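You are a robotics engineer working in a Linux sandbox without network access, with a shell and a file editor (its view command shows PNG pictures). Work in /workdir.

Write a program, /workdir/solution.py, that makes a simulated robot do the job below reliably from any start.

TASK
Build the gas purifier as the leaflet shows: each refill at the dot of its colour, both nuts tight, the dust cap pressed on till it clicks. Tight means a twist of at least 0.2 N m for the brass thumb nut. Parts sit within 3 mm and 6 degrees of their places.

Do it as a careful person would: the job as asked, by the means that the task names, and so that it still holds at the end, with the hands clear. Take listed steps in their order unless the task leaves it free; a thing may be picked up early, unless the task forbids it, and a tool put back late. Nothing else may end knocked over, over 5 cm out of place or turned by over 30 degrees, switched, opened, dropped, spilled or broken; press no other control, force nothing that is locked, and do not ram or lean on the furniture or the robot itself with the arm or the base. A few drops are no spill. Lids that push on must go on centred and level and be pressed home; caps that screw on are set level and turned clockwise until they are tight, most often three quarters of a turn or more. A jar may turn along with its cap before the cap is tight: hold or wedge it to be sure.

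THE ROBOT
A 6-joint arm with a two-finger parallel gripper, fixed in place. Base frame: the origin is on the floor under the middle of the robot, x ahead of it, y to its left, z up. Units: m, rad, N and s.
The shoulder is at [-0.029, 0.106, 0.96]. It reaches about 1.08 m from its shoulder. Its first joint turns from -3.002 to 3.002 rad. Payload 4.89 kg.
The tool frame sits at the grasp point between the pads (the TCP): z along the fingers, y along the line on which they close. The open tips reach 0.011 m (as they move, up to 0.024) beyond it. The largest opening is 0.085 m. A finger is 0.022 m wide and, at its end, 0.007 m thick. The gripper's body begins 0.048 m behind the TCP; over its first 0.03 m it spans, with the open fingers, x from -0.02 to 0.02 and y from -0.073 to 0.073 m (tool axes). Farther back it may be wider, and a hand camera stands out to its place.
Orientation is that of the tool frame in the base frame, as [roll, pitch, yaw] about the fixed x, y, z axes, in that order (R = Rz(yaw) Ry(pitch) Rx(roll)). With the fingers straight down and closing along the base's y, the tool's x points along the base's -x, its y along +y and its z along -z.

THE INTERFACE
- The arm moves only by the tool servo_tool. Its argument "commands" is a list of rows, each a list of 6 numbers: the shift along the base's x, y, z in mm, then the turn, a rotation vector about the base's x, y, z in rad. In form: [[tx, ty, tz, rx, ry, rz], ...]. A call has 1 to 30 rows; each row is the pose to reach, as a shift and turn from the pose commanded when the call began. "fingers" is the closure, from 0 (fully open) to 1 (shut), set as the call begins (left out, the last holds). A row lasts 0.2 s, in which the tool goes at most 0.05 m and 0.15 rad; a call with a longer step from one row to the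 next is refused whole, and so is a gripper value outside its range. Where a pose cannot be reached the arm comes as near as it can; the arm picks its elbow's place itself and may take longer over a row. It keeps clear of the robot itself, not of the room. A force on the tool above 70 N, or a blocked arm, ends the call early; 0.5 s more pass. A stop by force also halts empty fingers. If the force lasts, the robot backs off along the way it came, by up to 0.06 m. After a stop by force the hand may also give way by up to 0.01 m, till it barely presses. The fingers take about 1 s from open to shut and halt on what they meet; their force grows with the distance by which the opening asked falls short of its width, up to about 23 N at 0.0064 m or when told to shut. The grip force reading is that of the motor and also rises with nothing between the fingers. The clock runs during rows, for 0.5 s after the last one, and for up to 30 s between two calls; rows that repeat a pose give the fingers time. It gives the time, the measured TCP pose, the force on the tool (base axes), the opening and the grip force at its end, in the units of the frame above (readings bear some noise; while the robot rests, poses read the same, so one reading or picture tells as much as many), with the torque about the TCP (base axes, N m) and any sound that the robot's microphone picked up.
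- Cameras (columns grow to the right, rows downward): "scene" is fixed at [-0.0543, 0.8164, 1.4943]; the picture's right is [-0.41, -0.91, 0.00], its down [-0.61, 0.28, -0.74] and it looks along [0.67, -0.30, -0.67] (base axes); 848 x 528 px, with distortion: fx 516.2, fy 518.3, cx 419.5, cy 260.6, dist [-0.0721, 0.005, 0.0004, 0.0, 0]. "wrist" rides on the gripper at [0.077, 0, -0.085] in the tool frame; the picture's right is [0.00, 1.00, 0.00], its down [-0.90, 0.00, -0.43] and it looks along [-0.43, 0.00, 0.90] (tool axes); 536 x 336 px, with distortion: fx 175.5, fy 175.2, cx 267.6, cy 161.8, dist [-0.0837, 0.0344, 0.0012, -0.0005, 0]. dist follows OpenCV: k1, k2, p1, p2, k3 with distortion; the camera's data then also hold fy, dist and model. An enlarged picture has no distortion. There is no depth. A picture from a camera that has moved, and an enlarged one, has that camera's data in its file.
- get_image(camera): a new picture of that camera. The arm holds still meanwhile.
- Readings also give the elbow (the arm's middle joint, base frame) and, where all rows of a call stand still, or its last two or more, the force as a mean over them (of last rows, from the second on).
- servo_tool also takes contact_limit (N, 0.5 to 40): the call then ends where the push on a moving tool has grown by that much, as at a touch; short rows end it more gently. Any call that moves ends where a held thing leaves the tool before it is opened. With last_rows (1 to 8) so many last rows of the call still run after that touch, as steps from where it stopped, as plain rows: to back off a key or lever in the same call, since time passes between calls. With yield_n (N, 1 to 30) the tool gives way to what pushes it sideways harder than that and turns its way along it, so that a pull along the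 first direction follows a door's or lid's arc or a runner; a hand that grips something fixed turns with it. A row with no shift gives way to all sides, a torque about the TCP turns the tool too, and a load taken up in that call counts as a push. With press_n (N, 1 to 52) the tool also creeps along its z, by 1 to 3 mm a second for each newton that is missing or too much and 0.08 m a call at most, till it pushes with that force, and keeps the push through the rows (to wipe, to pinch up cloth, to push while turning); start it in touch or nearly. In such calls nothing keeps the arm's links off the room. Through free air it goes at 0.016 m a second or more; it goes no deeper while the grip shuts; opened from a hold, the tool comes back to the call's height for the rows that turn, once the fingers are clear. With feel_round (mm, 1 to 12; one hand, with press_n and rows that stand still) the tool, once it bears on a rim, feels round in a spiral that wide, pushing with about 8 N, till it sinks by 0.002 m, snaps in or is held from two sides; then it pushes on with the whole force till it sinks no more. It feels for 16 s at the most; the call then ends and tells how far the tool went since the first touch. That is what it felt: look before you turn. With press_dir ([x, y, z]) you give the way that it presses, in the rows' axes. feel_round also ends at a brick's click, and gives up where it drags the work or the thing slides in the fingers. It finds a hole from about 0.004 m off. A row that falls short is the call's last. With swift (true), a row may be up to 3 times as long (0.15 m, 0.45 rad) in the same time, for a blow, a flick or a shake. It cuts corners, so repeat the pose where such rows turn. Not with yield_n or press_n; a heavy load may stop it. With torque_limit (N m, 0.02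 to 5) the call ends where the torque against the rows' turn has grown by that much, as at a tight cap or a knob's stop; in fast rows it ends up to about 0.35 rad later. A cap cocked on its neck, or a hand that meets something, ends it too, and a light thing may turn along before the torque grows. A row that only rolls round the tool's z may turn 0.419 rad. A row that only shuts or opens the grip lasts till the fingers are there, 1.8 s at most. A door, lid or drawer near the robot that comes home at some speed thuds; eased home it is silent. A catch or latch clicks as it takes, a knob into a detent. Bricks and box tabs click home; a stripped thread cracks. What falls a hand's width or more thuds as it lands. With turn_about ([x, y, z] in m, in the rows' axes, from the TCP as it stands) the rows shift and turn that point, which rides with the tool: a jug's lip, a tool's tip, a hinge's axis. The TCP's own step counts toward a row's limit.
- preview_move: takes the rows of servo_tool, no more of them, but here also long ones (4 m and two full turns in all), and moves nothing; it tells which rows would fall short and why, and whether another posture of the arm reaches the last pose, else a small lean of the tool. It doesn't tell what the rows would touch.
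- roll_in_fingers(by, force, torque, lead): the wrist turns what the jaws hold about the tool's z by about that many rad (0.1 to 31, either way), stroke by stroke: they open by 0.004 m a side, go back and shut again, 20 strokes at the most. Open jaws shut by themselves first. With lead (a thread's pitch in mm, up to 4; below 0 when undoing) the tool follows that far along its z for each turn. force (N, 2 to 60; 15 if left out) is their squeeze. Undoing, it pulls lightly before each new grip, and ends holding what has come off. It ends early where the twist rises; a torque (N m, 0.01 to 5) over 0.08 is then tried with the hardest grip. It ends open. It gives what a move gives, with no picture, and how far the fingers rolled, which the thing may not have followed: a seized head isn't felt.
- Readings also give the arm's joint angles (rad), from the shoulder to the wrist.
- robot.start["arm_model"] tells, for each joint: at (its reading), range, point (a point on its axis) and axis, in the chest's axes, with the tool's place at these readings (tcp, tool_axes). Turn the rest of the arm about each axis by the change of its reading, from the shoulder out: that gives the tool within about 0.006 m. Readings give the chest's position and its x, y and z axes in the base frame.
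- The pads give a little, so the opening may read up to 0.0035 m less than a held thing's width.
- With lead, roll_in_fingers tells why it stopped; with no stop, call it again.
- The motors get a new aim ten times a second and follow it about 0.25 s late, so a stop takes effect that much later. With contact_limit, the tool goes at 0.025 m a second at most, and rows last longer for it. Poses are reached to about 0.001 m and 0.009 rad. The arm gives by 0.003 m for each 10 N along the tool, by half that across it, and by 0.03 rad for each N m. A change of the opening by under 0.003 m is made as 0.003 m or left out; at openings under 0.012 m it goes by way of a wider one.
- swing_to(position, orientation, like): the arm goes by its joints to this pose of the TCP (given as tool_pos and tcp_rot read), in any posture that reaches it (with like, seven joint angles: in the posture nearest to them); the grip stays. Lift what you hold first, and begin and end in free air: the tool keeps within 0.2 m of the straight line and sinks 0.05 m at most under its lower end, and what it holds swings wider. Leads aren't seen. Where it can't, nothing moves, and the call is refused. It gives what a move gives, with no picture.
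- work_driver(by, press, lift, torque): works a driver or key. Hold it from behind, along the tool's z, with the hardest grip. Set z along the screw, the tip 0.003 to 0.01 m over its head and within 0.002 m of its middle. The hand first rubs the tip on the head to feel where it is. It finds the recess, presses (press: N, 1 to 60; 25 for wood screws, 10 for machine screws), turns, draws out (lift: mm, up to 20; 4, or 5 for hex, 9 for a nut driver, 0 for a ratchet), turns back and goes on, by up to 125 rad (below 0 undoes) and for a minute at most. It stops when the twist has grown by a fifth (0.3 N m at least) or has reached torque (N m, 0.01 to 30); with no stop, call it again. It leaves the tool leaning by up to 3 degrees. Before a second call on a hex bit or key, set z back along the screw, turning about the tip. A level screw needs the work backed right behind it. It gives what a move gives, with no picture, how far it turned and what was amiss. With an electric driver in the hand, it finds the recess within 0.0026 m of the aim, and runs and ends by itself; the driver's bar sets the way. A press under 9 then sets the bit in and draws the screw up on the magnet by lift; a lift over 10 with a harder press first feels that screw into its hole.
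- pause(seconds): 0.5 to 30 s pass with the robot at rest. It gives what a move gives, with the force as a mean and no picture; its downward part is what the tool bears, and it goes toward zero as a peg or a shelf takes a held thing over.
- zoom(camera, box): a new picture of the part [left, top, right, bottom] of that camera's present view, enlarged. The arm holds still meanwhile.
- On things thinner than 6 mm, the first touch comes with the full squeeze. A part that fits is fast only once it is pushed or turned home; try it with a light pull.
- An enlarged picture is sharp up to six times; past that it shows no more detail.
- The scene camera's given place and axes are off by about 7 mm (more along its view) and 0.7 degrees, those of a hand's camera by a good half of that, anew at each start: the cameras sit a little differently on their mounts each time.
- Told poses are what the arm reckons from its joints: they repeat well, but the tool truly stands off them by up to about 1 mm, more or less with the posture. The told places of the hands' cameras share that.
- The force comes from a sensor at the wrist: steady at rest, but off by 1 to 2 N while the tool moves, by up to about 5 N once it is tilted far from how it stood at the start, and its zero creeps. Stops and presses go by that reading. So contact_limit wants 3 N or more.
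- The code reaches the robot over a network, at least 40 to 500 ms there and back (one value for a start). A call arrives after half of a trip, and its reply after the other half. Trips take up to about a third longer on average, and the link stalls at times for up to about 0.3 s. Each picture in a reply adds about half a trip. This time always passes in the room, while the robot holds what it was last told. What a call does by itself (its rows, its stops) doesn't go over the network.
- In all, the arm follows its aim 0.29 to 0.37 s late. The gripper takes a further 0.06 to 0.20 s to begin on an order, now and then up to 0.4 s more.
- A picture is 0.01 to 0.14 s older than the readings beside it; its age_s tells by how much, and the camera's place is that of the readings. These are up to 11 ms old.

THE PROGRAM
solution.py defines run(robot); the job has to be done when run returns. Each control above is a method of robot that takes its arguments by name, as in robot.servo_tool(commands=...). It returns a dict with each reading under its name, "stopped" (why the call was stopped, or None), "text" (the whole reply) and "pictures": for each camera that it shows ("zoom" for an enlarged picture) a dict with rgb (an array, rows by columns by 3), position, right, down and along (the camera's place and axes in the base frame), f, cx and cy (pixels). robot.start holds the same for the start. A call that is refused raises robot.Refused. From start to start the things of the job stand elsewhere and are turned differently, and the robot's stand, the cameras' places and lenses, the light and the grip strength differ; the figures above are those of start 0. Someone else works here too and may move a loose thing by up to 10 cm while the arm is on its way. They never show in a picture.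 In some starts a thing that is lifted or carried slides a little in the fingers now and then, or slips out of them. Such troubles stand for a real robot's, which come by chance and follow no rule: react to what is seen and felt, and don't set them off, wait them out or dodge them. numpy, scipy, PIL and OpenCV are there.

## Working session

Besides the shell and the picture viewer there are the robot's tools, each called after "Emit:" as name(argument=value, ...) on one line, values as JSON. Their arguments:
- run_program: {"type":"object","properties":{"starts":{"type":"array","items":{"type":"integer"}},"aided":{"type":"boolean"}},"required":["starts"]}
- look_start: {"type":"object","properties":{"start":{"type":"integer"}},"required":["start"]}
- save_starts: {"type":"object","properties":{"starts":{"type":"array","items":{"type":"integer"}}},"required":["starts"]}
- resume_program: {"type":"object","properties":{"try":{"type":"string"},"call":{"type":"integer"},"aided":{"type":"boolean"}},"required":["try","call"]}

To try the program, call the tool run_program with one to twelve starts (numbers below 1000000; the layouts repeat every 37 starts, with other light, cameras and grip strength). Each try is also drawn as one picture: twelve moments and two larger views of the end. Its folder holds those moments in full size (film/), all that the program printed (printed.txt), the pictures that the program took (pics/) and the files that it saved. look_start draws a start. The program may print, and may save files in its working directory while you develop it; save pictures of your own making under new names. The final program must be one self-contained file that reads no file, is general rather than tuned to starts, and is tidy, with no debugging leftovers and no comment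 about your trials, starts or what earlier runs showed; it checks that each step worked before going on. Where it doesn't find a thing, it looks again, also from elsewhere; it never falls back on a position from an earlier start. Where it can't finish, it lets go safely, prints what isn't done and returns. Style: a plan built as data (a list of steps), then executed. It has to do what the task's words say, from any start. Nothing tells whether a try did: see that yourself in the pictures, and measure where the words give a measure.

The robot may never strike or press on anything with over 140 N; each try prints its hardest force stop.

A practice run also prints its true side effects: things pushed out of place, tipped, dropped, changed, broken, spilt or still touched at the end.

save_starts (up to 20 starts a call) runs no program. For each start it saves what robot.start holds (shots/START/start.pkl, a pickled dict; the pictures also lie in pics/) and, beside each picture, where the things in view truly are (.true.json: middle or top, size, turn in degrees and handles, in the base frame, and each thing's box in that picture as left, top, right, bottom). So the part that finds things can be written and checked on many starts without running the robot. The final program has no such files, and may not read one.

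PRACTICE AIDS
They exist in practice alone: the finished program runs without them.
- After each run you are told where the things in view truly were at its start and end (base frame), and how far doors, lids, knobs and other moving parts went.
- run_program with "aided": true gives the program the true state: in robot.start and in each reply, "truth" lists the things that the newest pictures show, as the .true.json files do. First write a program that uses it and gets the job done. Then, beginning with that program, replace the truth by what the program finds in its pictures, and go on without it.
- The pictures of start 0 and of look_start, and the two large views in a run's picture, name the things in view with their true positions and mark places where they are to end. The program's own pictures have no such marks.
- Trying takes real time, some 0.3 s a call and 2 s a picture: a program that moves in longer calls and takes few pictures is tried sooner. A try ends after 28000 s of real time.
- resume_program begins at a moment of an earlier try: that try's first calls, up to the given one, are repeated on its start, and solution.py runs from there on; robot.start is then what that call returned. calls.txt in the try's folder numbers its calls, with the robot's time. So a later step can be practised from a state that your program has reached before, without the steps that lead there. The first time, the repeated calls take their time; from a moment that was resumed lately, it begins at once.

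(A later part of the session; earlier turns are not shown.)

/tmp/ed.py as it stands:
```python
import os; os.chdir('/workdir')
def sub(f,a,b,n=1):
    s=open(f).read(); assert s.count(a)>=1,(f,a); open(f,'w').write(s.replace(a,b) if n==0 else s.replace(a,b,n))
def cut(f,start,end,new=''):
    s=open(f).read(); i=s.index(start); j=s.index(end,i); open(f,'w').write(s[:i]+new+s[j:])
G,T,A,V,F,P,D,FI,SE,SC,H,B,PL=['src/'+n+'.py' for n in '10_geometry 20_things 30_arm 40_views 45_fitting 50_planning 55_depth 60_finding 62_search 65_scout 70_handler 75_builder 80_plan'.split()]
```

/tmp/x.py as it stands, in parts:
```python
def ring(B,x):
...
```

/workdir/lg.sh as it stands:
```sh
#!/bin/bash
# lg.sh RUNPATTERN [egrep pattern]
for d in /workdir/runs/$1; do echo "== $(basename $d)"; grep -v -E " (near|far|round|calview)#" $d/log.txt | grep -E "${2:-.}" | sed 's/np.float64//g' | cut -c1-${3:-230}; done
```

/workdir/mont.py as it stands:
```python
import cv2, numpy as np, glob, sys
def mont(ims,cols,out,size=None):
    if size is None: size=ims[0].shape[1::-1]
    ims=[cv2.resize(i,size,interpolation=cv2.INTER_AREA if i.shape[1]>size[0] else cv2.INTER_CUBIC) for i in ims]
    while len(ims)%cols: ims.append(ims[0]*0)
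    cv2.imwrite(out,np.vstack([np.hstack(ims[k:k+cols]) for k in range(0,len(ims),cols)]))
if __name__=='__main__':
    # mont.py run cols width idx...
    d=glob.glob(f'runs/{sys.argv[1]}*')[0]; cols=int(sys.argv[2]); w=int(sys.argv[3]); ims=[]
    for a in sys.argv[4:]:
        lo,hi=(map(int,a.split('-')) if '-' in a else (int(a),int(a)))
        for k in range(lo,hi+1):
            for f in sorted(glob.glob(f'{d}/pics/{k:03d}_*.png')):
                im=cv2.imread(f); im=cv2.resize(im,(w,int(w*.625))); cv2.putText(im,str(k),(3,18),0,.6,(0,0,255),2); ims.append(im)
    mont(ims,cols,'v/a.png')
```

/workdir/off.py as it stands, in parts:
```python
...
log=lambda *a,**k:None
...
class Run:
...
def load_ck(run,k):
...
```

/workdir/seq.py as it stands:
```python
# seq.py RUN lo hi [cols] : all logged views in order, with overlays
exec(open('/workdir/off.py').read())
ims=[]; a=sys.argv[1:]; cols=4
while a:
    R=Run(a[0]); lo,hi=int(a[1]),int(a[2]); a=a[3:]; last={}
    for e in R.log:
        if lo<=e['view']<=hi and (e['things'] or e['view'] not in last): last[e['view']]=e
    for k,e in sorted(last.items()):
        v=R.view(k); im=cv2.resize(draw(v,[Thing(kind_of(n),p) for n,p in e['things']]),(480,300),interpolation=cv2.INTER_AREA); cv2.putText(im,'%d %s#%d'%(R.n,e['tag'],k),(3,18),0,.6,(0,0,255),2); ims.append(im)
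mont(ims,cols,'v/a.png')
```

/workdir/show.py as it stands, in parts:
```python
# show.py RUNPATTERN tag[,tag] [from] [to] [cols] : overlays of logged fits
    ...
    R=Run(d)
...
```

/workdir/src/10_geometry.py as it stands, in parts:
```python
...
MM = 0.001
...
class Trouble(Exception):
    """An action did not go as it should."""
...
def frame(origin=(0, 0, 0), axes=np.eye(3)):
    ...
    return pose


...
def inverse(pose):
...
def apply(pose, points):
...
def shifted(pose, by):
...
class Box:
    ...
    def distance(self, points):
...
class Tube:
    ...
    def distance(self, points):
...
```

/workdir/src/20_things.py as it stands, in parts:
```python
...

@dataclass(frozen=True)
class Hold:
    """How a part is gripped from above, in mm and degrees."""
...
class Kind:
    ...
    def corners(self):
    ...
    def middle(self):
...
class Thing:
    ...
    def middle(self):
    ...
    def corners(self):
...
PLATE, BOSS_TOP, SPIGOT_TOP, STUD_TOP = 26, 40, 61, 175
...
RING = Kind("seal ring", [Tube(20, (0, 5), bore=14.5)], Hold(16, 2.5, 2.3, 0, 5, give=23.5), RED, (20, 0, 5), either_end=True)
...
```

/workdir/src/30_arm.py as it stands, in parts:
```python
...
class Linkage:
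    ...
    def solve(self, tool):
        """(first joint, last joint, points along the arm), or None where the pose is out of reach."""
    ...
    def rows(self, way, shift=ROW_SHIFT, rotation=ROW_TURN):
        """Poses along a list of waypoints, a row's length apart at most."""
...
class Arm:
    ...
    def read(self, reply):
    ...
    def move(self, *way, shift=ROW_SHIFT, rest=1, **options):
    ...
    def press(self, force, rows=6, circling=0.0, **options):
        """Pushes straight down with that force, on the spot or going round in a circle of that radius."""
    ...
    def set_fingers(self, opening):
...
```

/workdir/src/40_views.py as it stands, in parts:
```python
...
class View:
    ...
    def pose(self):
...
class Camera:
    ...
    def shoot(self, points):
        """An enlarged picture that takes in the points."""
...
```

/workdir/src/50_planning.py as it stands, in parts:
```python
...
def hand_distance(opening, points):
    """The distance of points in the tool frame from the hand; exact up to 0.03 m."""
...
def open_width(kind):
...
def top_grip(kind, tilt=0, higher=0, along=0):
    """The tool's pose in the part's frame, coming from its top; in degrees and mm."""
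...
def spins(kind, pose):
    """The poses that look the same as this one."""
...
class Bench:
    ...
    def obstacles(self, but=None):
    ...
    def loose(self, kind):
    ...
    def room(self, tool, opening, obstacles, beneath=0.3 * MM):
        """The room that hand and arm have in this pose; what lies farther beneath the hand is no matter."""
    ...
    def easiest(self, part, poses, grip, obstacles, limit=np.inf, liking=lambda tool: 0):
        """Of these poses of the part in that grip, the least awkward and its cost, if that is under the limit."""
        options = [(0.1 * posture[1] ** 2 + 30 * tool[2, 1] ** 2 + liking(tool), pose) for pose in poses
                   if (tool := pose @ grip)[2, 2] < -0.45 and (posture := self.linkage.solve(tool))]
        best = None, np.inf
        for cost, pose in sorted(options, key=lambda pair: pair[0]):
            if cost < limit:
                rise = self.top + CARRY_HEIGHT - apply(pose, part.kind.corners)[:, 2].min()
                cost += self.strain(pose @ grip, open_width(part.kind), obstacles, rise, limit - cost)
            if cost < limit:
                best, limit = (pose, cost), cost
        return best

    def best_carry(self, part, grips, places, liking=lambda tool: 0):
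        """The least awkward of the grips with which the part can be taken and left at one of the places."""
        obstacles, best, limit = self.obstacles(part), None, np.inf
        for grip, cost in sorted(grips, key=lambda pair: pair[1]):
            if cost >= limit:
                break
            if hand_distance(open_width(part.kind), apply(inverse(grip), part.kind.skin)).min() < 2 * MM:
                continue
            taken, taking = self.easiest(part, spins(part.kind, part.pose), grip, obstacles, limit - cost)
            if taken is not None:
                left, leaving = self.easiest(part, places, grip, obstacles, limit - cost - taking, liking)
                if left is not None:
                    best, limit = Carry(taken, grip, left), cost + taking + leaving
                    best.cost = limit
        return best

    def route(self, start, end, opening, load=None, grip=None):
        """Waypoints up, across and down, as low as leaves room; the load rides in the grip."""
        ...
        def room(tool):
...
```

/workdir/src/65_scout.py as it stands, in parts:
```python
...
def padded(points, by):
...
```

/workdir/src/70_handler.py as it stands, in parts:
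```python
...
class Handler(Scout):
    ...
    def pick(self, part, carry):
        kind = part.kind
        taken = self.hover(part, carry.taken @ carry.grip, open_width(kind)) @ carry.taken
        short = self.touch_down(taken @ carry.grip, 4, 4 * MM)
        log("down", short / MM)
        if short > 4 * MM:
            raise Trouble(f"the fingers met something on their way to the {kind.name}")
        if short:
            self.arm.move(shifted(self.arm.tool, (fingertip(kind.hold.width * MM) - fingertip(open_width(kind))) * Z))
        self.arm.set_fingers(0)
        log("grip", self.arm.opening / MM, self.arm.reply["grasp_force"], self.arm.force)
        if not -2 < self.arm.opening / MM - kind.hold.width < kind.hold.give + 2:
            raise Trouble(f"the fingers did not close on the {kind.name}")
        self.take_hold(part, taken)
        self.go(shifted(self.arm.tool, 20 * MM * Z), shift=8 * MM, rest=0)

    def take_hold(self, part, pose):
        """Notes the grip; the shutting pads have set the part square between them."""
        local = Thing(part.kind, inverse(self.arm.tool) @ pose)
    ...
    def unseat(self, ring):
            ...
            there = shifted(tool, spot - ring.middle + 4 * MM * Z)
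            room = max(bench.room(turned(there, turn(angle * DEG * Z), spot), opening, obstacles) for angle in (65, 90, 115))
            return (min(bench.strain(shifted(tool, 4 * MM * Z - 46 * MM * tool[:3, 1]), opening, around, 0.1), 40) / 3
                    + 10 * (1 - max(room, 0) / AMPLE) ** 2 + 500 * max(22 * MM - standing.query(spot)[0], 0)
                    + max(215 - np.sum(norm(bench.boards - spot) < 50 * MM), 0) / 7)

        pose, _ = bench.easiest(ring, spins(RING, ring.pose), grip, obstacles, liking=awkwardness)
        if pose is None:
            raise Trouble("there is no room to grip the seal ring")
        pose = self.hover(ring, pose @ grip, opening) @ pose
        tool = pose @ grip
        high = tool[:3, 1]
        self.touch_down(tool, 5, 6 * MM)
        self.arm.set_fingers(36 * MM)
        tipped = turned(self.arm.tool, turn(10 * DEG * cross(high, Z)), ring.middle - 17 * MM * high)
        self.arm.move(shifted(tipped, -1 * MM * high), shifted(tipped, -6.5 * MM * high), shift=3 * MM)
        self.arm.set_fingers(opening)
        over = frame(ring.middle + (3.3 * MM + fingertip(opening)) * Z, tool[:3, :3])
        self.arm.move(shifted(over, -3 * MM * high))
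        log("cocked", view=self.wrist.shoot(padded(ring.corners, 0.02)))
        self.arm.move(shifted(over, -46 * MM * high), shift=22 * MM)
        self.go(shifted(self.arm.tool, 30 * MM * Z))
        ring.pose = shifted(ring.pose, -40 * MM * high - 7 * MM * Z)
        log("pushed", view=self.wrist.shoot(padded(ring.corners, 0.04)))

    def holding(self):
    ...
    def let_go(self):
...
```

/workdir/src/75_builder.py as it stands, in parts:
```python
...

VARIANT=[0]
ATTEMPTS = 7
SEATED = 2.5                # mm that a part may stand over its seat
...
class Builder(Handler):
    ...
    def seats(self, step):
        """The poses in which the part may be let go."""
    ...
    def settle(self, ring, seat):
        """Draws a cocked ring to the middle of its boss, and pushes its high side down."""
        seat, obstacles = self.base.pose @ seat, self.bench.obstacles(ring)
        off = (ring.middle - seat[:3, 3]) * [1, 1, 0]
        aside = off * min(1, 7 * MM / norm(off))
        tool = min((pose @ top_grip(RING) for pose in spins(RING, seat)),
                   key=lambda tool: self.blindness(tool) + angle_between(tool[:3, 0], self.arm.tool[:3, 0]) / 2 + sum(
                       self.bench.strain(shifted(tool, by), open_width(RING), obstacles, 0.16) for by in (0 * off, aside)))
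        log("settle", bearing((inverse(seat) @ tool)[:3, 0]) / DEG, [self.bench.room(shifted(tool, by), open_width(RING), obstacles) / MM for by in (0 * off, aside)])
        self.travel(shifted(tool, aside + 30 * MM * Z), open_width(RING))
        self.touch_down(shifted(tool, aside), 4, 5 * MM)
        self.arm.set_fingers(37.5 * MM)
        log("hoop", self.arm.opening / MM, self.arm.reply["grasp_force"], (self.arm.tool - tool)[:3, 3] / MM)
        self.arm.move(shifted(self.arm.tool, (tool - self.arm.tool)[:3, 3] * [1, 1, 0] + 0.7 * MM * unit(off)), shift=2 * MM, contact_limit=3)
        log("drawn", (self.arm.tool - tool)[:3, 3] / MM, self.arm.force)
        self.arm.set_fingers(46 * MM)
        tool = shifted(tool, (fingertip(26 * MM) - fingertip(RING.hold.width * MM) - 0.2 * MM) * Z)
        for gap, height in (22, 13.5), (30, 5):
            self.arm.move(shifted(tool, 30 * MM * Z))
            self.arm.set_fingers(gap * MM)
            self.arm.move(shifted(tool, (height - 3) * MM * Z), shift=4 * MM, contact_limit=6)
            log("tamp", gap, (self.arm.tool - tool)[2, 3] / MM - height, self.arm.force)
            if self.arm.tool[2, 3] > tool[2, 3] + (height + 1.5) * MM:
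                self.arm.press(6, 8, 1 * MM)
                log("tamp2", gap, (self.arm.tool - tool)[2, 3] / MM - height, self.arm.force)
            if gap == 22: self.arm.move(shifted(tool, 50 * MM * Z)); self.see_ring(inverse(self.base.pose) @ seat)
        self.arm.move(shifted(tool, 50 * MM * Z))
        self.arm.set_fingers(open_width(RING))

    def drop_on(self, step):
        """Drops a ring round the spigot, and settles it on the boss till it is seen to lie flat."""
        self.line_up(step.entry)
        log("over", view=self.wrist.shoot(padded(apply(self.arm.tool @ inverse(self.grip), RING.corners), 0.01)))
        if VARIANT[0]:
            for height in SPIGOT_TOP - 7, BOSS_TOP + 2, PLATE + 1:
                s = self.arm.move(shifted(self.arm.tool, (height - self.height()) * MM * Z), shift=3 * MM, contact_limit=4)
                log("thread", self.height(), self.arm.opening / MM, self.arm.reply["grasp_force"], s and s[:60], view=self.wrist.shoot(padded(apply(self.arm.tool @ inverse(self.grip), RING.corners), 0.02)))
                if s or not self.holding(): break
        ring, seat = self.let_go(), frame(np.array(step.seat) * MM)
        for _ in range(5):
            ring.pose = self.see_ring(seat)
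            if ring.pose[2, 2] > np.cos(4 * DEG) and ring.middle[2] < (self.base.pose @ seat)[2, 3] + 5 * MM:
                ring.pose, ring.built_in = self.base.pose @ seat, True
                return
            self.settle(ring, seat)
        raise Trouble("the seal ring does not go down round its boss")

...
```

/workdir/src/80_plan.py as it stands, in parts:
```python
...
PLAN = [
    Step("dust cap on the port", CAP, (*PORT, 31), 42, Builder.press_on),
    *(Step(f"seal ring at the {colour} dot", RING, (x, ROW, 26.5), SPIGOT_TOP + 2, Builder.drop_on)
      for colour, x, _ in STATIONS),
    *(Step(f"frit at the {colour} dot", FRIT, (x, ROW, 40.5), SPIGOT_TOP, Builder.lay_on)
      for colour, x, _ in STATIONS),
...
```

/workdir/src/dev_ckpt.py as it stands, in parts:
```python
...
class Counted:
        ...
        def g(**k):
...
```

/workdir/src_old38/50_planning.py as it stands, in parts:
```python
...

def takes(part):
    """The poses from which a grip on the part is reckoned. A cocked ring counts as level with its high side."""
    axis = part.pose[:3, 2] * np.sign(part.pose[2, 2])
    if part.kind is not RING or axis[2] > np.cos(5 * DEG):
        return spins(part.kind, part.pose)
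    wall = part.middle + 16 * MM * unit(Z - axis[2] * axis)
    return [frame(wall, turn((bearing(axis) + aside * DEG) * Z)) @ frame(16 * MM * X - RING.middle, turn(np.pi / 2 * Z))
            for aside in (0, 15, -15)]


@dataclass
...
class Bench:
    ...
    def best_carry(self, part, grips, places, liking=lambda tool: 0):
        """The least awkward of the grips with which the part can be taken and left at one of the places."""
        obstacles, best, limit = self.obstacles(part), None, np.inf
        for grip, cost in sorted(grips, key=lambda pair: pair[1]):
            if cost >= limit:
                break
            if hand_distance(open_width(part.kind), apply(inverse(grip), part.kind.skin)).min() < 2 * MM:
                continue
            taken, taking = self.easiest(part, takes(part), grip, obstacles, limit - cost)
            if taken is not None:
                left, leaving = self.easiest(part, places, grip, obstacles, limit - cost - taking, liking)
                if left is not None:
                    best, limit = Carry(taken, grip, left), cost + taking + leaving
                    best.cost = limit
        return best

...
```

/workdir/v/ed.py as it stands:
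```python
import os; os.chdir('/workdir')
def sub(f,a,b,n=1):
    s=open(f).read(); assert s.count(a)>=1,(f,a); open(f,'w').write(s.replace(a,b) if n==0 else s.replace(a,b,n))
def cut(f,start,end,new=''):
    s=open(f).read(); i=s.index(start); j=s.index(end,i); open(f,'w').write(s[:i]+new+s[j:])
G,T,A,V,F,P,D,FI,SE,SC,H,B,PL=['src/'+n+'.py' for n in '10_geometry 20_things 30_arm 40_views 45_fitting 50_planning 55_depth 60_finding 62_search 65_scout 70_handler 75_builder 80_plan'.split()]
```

```bash
cd /workdir && ./lg.sh '039_*' 'RING|seek.*\] [-0-9]\.|seek.*not|down|grip|thread|ring#|settle|hoop|drawn|tamp|TROUBLE|ERROR' 120 | sed 's/seal ring//'; python3 show.py '039_*' pushed,held,thread,ring 0 999 8
```

```text
== 039_start16
  49.5 RING 0
 104.6 seek#28  1.65 ((1.0), 0.8, False) [-3.85 5.55 3.30] 7.57 11.97
 111.1 down 0.00
 112.4 grip 26.40 0.90 [0.30 2.10 -0.10]
 119.6 TROUBLE the  has slipped out
 123.1 RING 1
 153.2 seek#40  1.65 ((1.0), 0.8, False) [2.29 5.50 3.53] 7.56 12.69
 160.1 down 0.00
 161.6 grip 19.20 25.80 [0.50 0.60 2.40]
 183.4 ring#48 1.85 [-2.21 0.30 6.23] 24.59 -99.36
 183.4 settle -110.00 [np.float32(8.191285), np.float32(6.19255)]
 190.8 hoop 38.40 1.80 [0.52 1.86 -0.01]
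 191.9 drawn [0.22 0.96 -0.01] [0.30 1.60 0.60]
 197.2 tamp 22 3.46 [0.20 0.40 0.10]
 199.9 tamp2 22 -1.04 [1.10 0.70 5.80]
 201.1 ring#50 1.80 [-0.06 -0.50 6.17] 21.39 157.70
 207.3 tamp 30 -2.14 [0.20 1.50 3.30]
 209.8 ring#52 1.79 [-0.03 0.24 -0.69] 1.16 -8.81
 209.8 RING 2
 241.8 seek#60  1.71 ((1.0), 0.86, False) [3.63 5.03 3.34] 7.86 10.96
 248.5 down 0.00
 250.6 grip 0.00 21.00 [1.20 0.80 -0.20]
 250.6 TROUBLE the fingers did not close on the 
== 039_start2
  50.6 RING 0
 104.2 seek#28  1.66 ((1.0), 0.81, False) [-7.62 -2.21 3.27] 7.48 12.26
 111.4 down 0.00
 113.2 grip 18.70 40.60 [0.40 -0.40 1.00]
 126.2 thread#35 58.79 0.00 30.80 stopped in row 4: the force on the tool changed by as much a
 130.0 ring#37 1.83 [0.05 -0.57 5.93] 20.99 109.43
 130.0 settle -140.00 [np.float32(7.0239596), np.float32(7.068979)]
 137.8 hoop 39.10 4.50 [-0.14 -0.04 0.13]
 138.9 drawn [-0.34 -0.04 0.33] [2.70 -1.50 0.20]
 144.8 tamp 22 -1.10 [0.40 -0.40 3.90]
 146.0 ring#39 1.77 [-0.12 0.07 -0.64] 0.81 21.10
 152.3 tamp 30 -1.90 [1.00 -1.10 2.30]
 154.9 ring#41 1.81 [-0.16 -0.05 -0.81] 1.18 19.19
 154.9 RING 1
 188.3 seek#49  1.62 ((1.0), 0.77, False) [-5.08 3.56 3.38] 7.74 11.51
 195.5 down 0.00
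 197.3 grip 0.00 22.10 [0.50 0.30 1.20]
 197.3 TROUBLE the fingers did not close on the 
 200.6 RING 2
 230.7 seek#59  1.52 ((1.0), 0.67, False) [14.11 12.76 3.78] 7.78 12.31
 237.4 down 0.00
 239.6 grip 0.00 30.70 [0.40 0.00 4.00]
 239.6 TROUBLE the fingers did not close on the 
== 039_start4
  57.6 RING 0
 110.3 seek#28  1.81 ((1.0), 0.81, True) [-0.75 -1.08 -0.79] 7.22 0.00
 116.7 down 0.00
 118.8 grip 18.50 25.50 [0.70 -0.50 0.80]
 138.4 thread#35 56.05 8.00 26.10 stopped in row 4: the force on the tool changed by as much a
 142.5 ring#37 1.86 [1.13 -0.74 5.34] 23.84 91.24
 142.5 settle -140.00 [np.float32(7.0239596), np.float32(8.152685)]
 150.3 hoop 38.10 0.50 [1.00 0.95 0.68]
 151.6 drawn [1.00 0.85 0.68] [0.70 0.60 0.70]
 158.3 tamp 22 -1.76 [-0.20 -0.20 3.20]
 159.6 ring#39 1.78 [0.30 0.12 -0.71] 0.92 -14.28
 166.2 tamp 30 -1.76 [0.80 -1.00 2.90]
 168.9 ring#41 1.81 [0.21 0.19 -0.70] 1.12 -5.23
 168.9 RING 1
 202.6 seek#49  1.67 ((1.0), 0.82, False) [-17.08 7.30 3.58] 7.35 12.59
 209.1 down 0.00
 211.5 grip 19.20 24.90 [0.90 -0.70 -0.30]
 228.7 ring#57 1.90 [-0.07 -1.21 6.81] 22.76 162.53
 228.7 settle -130.00 [np.float32(10.978455), np.float32(10.531837)]
 237.4 hoop 39.50 4.70 [1.36 -0.73 -0.03]
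 238.7 drawn [1.06 -0.63 -0.13] [2.70 -1.00 -0.20]
 244.7 tamp 22 1.84 [0.50 -0.30 -0.40]
 247.6 tamp2 22 -0.56 [1.00 -0.80 6.70]
 248.8 ring#59 1.75 [-0.55 -0.27 6.45] 19.55 -157.53
 255.4 tamp 30 -1.36 [0.20 -0.90 3.50]
 258.1 ring#61 1.82 [0.23 0.32 -0.75] 1.01 3.25
 258.1 RING 2
 291.8 seek#69  1.69 ((1.0), 0.84, False) [8.01 8.99 3.38] 7.14 12.31
 299.1 down 0.00
 300.9 grip 18.90 25.90 [1.80 -1.80 1.00]
 302.4 TROUBLE there is no free way for the arm
== 039_start7
  55.6 RING 0
 117.1 seek#28  1.61 ((1.0), 0.76, False) [-3.48 6.27 3.53] 7.76 12.43
 125.0 down 0.00
 127.0 grip 18.30 28.30 [-0.50 -0.20 1.50]
 143.1 thread#35 55.53 8.00 28.30 stopped in row 4: the force on the tool changed by as much a
 146.7 ring#37 1.81 [1.68 -1.50 6.56] 26.89 87.03
 146.7 settle -140.00 [np.float32(7.0239596), np.float32(8.729665)]
 155.1 hoop 37.90 0.10 [-1.71 -2.19 0.07]
 156.5 drawn [-0.11 -0.49 0.77] [-1.00 -2.10 0.50]
 162.5 tamp 22 -1.36 [-0.60 -0.50 2.60]
 163.7 ring#39 1.82 [-0.39 0.32 -0.70] 1.03 -27.57
 170.1 tamp 30 -1.66 [-0.50 -0.60 2.20]
 172.8 ring#41 1.81 [-0.41 0.30 -0.74] 1.04 -23.33
 172.8 RING 1
 206.9 seek#49  1.61 ((1.0), 0.76, False) [-11.04 3.20 3.10] 7.89 9.78
 213.6 down 0.00
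 216.0 grip 0.00 20.80 [-0.10 -0.40 1.60]
 216.0 TROUBLE the fingers did not close on the 
 219.5 RING 2
 248.9 seek#59  1.67 ((1.0), 0.82, False) [-6.63 1.55 3.06] 7.11 11.97
 255.6 down 0.00
 257.2 grip 18.30 29.30 [1.50 -0.60 0.80]
 270.1 thread#66 54.70 8.00 28.90 stopped in row 5: the force on the tool changed by as much a
 273.6 ring#68 1.76 [0.90 2.23 6.93] 27.38 89.68
 273.6 settle -40.00 [np.float32(7.2049556), np.float32(6.317389)]
 281.2 hoop 37.70 0.10 [2.72 -0.93 0.06]
 282.6 drawn [0.62 -0.63 0.66] [2.10 -0.40 0.30]
 288.6 tamp 22 -0.77 [0.40 -0.30 0.10]
 289.8 ring#70 1.83 [-0.29 -0.45 -0.80] 1.07 -20.81
 296.2 tamp 30 -1.67 [0.30 -0.40 0.20]
 298.8 ring#72 1.82 [-0.29 -0.49 -0.81] 1.04 -16.07
42
```

View /workdir/v/a.png

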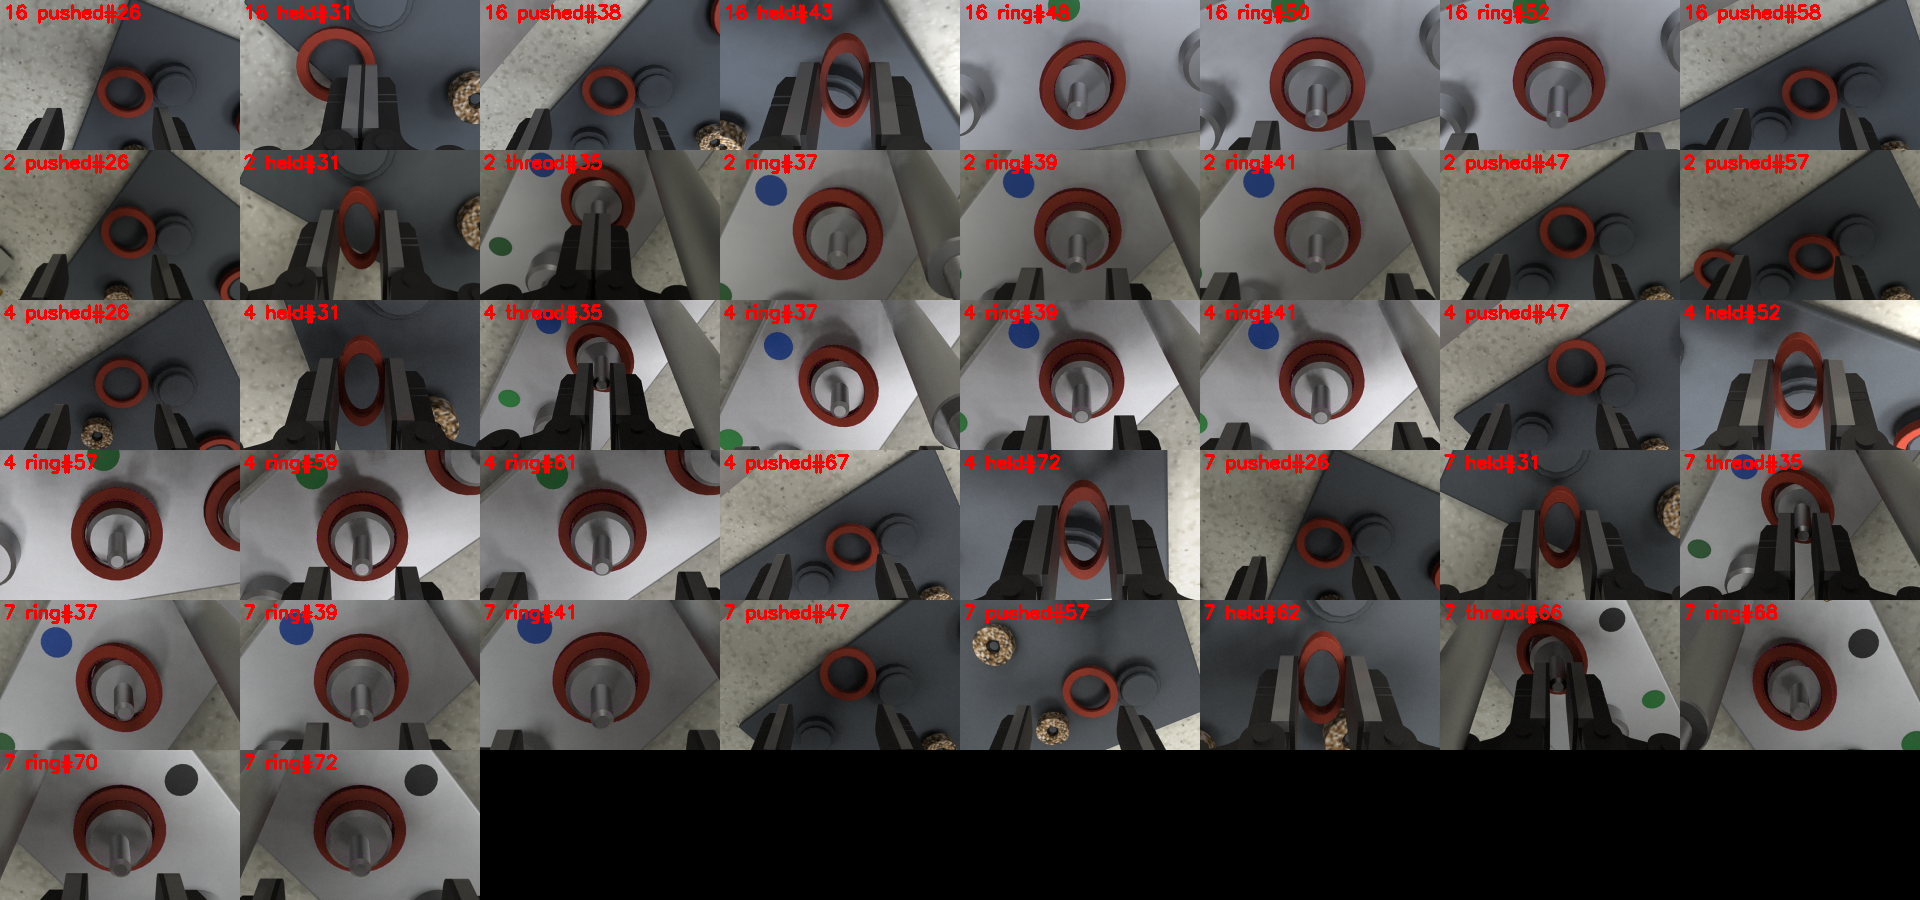

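```bash
cd /workdir
python3 - <<'E'
exec(open('/workdir/v/ed.py').read())
sub(P,'@dataclass\nclass Carry','''def takes(part):
    """The poses from which grips on the part are reckoned. A leaning ring counts as flat, and is taken where it is level."""
    if part.kind is not RING:
        return spins(part.kind, part.pose)
    flat = frame(np.r_[part.middle[:2], part.corners[:, 2].min()])
    return [pose for pose in spins(RING, flat) if abs(pose[:3, 1] @ part.pose[:3, 2]) < 0.13]


@dataclass
class Carry''')
sub(P,'self.easiest(part, spins(part.kind, part.pose), grip, obstacles, limit - cost)','self.easiest(part, takes(part), grip, obstacles, limit - cost)')
sub(H,'if short > 4 * MM:','if short > 4 * MM + part.middle[2] - apply(taken, kind.middle)[2]:')
sub(H,'''shift=8 * MM, rest=0)
''','''shift=8 * MM, rest=0)
        if not self.holding():
            raise Trouble(f"the {kind.name} has not come up")
''')
sub(H,'''        log("cocked", view=self.wrist.shoot(padded(ring.corners, 0.02)))
''','')
sub(H,'''        log("pushed", view=self.wrist.shoot(padded(ring.corners, 0.04)))
''','')
sub(H,'-40 * MM * high - 7 * MM * Z','-36 * MM * high - 7 * MM * Z')
cut(B,'        log("over"','        ring, seat = self.let_go()'); sub(B,'VARIANT=[0]\n','')
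cut(B,'        for gap, height in (22','    def drop_on','''        self.arm.move(shifted(tool, 30 * MM * Z))
        for gap, height in (22, BOSS_TOP - PLATE - 0.5), (30, 5):
            self.arm.set_fingers(gap * MM)
            self.arm.move(shifted(tool, (height - 3) * MM * Z), shift=4 * MM, contact_limit=6)
            log("tamp", gap, (self.arm.tool - tool)[2, 3] / MM - height, self.arm.force)
            if self.arm.tool[2, 3] > tool[2, 3] + (height + 0.5) * MM:
                self.arm.press(6, 8, 1 * MM)
                log("tamp2", gap, (self.arm.tool - tool)[2, 3] / MM - height, self.arm.force)
            self.arm.move(shifted(tool, 22 * MM * Z))
        self.arm.move(shifted(tool, 50 * MM * Z), opening=open_width(RING))

''')
E
cat > /tmp/t.py <<'E'
exec(open('/workdir/off.py').read())
B=load_ck('039_start4',3); b=B.bench; R=Run('039_start4'); start=R.D['views'][72]['tool']; r=b.loose(RING)[0]
r.pose=start@inverse(top_grip(RING)); print(r.middle, b.linkage.solve(start)[:2])
obst=b.obstacles(r); g=top_grip(RING)
left,c=b.easiest(r,B.seats(PLAN[3]),g,obst,liking=B.blindness); end=shifted(left@g,.127*Z-.04*B.base.pose[:3,1]); print(b.linkage.solve(end)[:2])
a=shifted(start,.16*Z)
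for t in b.linkage.rows([a,end],.025,.2):
    s=b.linkage.solve(t); hand=hand_distance(.019,apply(inverse(t),obst.data)).min()
    print(t[:3,3].round(3), s and np.round(s[:2],2), '%.1f'%(b.room(t,.019,obst,.01)*1e3), '%.1f'%(hand*1e3), '%.1f'%(RING.distance(apply(g@inverse(t),obst.data)).min()*1e3))
try: print(len(b.route(start,end,.019,r,g)))
except Trouble as e: print(e)
E
timeout 200 python3 /tmp/t.py; grep -E "carry|hover" runs/039_start4/log.txt | tail -2
```

```text
[0.2289115  0.69560095 0.78310906] (np.float64(1.0767425846478695), np.float64(-1.1051989598215959))
 291.8 carry (np.float64(2.489106924850667), 0, -40)
 296.2 hover#71 0.84 1.00 [0.45 -0.23 -0.09]Traceback (most recent call last):
  File "/tmp/t.py", line 5, in <module>
    left,c=b.easiest(r,B.seats(PLAN[3]),g,obst,liking=B.blindness); end=shifted(left@g,.127*Z-.04*B.base.pose[:3,1]); print(b.linkage.solve(end)[:2])
                                                                                                                            ~~~~~~~~~~~~~~~~~~~~^^^^
TypeError: 'NoneType' object is not subscriptable
```

```bash
cd /workdir && cat > /tmp/t.py <<'E'
exec(open('/workdir/off.py').read())
B=load_ck('039_start4',3); b=B.bench; r=b.loose(RING)[0]
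obst=b.obstacles(r); g=top_grip(RING); print(b.linkage.roll_limit, B.robot.start['arm_model']['range'])
left,c=b.easiest(r,B.seats(PLAN[3]),g,obst,liking=B.blindness); print(b.linkage.solve(left@g)[:2],c)
E
timeout 200 python3 /tmp/t.py; python3 seq.py 032_start1 0 0 >/dev/null 2>&1; ./lg.sh '032_start[12]' | awk '/STEP 9/,/STEP 10|ERROR/' | cut -c1-200 | head -60
```

```text
2.95433 [[-2.96706, 2.96706], [-1.65806, 1.95477], [0.0, 0.0], [0.03491, 2.86234], [-1.15192, 4.76475], [-2.96706, 2.96706], [-3.05433, 3.05433]]
(np.float64(0.7197317673695569), np.float64(-2.9186624960389898)) 2.0858633185933364
 983.5 STEP 9 black refill at its dot call 624
 990.8 seek#193 black refill 1.08 ((0.63), 0.54, True) [-1.54 -1.10 2.39] 7.48 0.00
 990.8 carry ((1.0653408134740336), 0, -150)
 994.1 hover#195 0.78 0.43 [-0.06 -0.37 -0.26]
 997.9 down 0.00
 999.3 grip 23.60 21.30 [0.10 0.40 1.10]
1005.2 base#196 0.42 [1.00 1.00 1.00] [0.32 0.95 0.21] 0.92
1005.2 base#196 1.00 [1.00 1.00 1.00] [0.34 1.02 -0.08] 0.17
1005.2 load#197 0.88 [0.88 0.84 0.65 0.36 0.50 0.50] [0.34 -0.08 0.53] [-0.29 -0.35 -0.00] 23.60
1009.7 load#198 0.84 [0.84 0.81 0.35 0.38 0.52 0.56] [0.36 -0.17 0.51] [-0.18 -0.35 -0.00] 23.60
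1009.7 base#199 0.24 [1.00 1.00 1.00] [-0.67 -0.27 0.23] -4.26
1009.7 base#199 1.00 [1.00 1.00 1.00] [-0.95 -0.39 -0.13] -0.61
1012.0 lined [0.19 -0.21 14.53]
1014.4 lower [0.43 -0.28 -0.47] [0.30 0.30 1.60] [0.02 -0.01 0.02]
1021.3 top -6.49 [0.50 0.00 1.30]
1022.5 TROUBLE the top of the black refill is -6 mm off
1031.4 seek#201 black refill 0.74 ((0.6), 0.3, False) [147.92 -172.54 -44.35] 12.47 123.83
1039.5 seek black refill not found
1072.0 found clamp bar 1.46 [738.51 187.94 773.70] 0.58
1072.0 found thumb nut 1.62 [831.47 174.02 762.81] 0.00
1072.0 found thumb nut 1.40 [753.03 397.75 761.25] 90.00
1072.0 found sleeve head 1.57 [823.87 272.41 771.52] 0.00
1072.0 found sleeve head 1.57 [770.76 325.37 772.21] 0.00
1072.0 found sleeve head 1.55 [876.87 219.30 771.96] 0.00
1072.0 found sleeve 0.95 [962.68 374.18 804.33] 0.00
1072.0 found sleeve 0.93 [782.20 566.15 800.78] 0.00
1072.0 found sleeve 0.84 [918.65 301.83 802.92] 0.00
1127.0 found clamp bar 1.41 [737.66 185.67 781.93] 5.55
1127.0 found thumb nut 1.62 [831.51 174.05 762.67] 0.00
1127.0 found thumb nut 1.40 [753.13 397.77 761.55] 90.00
1127.0 found sleeve head 1.54 [823.94 272.42 771.38] 0.00
1127.0 found sleeve head 1.53 [770.81 325.41 771.90] 0.00
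1127.0 found sleeve head 1.50 [876.79 219.24 772.03] 0.00
1127.0 found sleeve 0.94 [964.09 373.57 804.07] 0.00
1127.0 found sleeve 0.90 [782.17 566.89 800.22] 0.00
1127.0 found sleeve 0.85 [918.29 301.92 806.90] 0.00
1127.0 TROUBLE no loose black refill is to be seen
1187.8 found clamp bar 1.44 [737.68 186.16 780.66] 4.64
1187.8 found thumb nut 1.62 [831.52 173.95 762.51] 0.00
1187.8 found thumb nut 1.38 [753.32 398.03 761.17] 90.00
1187.8 found sleeve head 1.57 [770.70 325.29 772.16] 0.00
1187.8 found sleeve head 1.55 [823.96 272.35 771.41] 0.00
1187.8 found sleeve head 1.52 [877.05 219.28 771.42] 0.00
1187.8 found sleeve 0.93 [963.87 374.46 803.43] 0.00
1187.8 found sleeve 0.89 [781.91 566.40 800.67] 0.00
1187.8 found sleeve 0.85 [918.78 301.66 807.47] 0.00
1245.3 found clamp bar 1.44 [738.09 186.57 777.63] 3.39
1245.3 found thumb nut 1.58 [831.36 173.97 763.12] 0.00
1245.3 found thumb nut 1.40 [753.02 397.77 761.36] 90.00
1245.3 found sleeve head 1.56 [823.75 272.23 771.90] 0.00
1245.3 found sleeve head 1.55 [770.75 325.08 772.46] 0.00
1245.3 found sleeve head 1.54 [876.61 219.21 772.33] 0.00
1245.3 found sleeve 1.01 [964.17 373.94 803.36] 0.00
1245.3 found sleeve 0.98 [918.81 301.60 810.11] 0.00
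1245.3 found sleeve 0.91 [781.68 566.00 800.94] 0.00
1245.3 TROUBLE no loose black refill is to be seen
1306.1 found clamp bar 1.36 [737.81 184.26 784.60] 1.89
1306.1 found thumb nut 1.63 [831.57 173.95 762.22] 0.00
1306.1 found thumb nut 1.37 [753.30 397.93 761.27] 90.00
1306.1 found sleeve head 1.56 [770.81 325.38 771.76] 0.00
```

```bash
cd /workdir && python3 - <<'E'
exec(open('/workdir/v/ed.py').read())
sub(P,'''(posture := self.linkage.solve(tool))]''','''(posture := self.linkage.solve(tool))
                   and abs(posture[1]) < self.linkage.roll_limit - 0.2]''')
E
./lg.sh '032_start2' | awk '/STEP 8/,/found/' | cut -c1-170; python3 seq.py 032_start1 195 202 032_start2 $(grep -A12 "STEP 9" runs/032_start2/log.txt | grep -m1 -o "hover#[0-9]*" | tr -dc 0-9 | awk '{print $1, $1+7}')
```

```text
 614.4 STEP 8 green refill at its dot call 420
 621.1 seek#106 green refill 1.57 ((0.99), 0.62, True) [-0.27 0.63 0.80] 7.30 0.00
 621.1 carry ((1.6345267458630865), -15, -90)
 625.1 hover#108 0.67 0.91 [-0.26 -0.26 0.06]
 628.9 down 0.00
 630.2 grip 24.00 40.90 [0.70 -0.10 2.20]
 635.2 base#109 1.00 [1.00 1.00 1.00] [0.68 -0.51 0.49] 0.52
 635.2 load#110 0.73 [0.73 0.37 0.35 0.26 0.44 0.43] [-0.78 -0.14 0.32] [0.15 -0.24 -0.04] 24.00
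 639.0 load#111 0.78 [0.78 0.39 0.38 0.40 0.47 0.45] [-0.85 0.16 0.48] [0.32 -0.21 -0.08] 23.50
 639.0 base#112 0.49 [1.00 1.00 1.00] [-0.42 0.71 -0.56] -1.04
 639.0 base#112 1.00 [1.00 1.00 1.00] [-0.40 0.77 -0.71] -0.59
 641.5 lined [-0.86 -0.38 14.46]
 643.1 lower [-0.74 0.54 10.57] [4.20 0.40 3.80] [-0.03 0.12 0.00]
 647.1 feel 0]] | stopped in row 8: it sank and bears again, or is held from two sides; the commanded pose is now the measured one
 648.4 lower [-0.01 2.18 -0.24] [1.20 -0.40 3.00] [0.02 0.14 0.01]
 655.1 top -3.22 [0.90 -0.90 5.80]
 656.3 STEP 9 black refill at its dot call 448
 662.1 seek#114 black refill 1.15 ((0.76), 0.43, True) [-0.70 1.19 -0.32] 5.13 0.00
 662.1 carry ((10.143832927563032), -15, -150)
 667.1 hover#116 0.72 0.45 [1.88 0.61 0.46]
 670.9 down 0.00
 672.5 grip 23.50 40.80 [2.10 -0.60 2.80]
 677.4 base#117 0.41 [1.00 1.00 1.00] [0.48 -0.86 -0.00] -2.60
 677.4 base#117 1.00 [1.00 1.00 1.00] [0.46 -0.85 -0.04] -0.47
 677.4 load#118 0.76 [0.76 0.44 0.28 0.30 0.40 0.31] [-0.25 0.36 -0.30] [0.21 0.44 -0.06] 23.50
 681.9 load#119 0.84 [0.84 0.52 0.39 0.38 0.51 0.44] [-0.17 0.24 -0.43] [0.37 0.46 -0.10] 23.50
 681.9 base#120 0.22 [1.00 1.00 1.00] [0.38 0.11 -0.01] -2.29
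 681.9 base#120 1.00 [1.00 1.00 1.00] [0.35 0.56 0.24] 0.90
 684.3 lined [-2.61 -1.77 15.00]
 686.7 lower [-2.47 -1.28 -0.80] [2.10 -0.80 2.40] [0.16 0.27 -0.03]
 689.5 heard heard: thud, thud
 693.5 top -6.20 [2.40 -0.40 1.80]
 694.7 TROUBLE the top of the black refill is -6 mm off
 704.6 seek black refill not found
```

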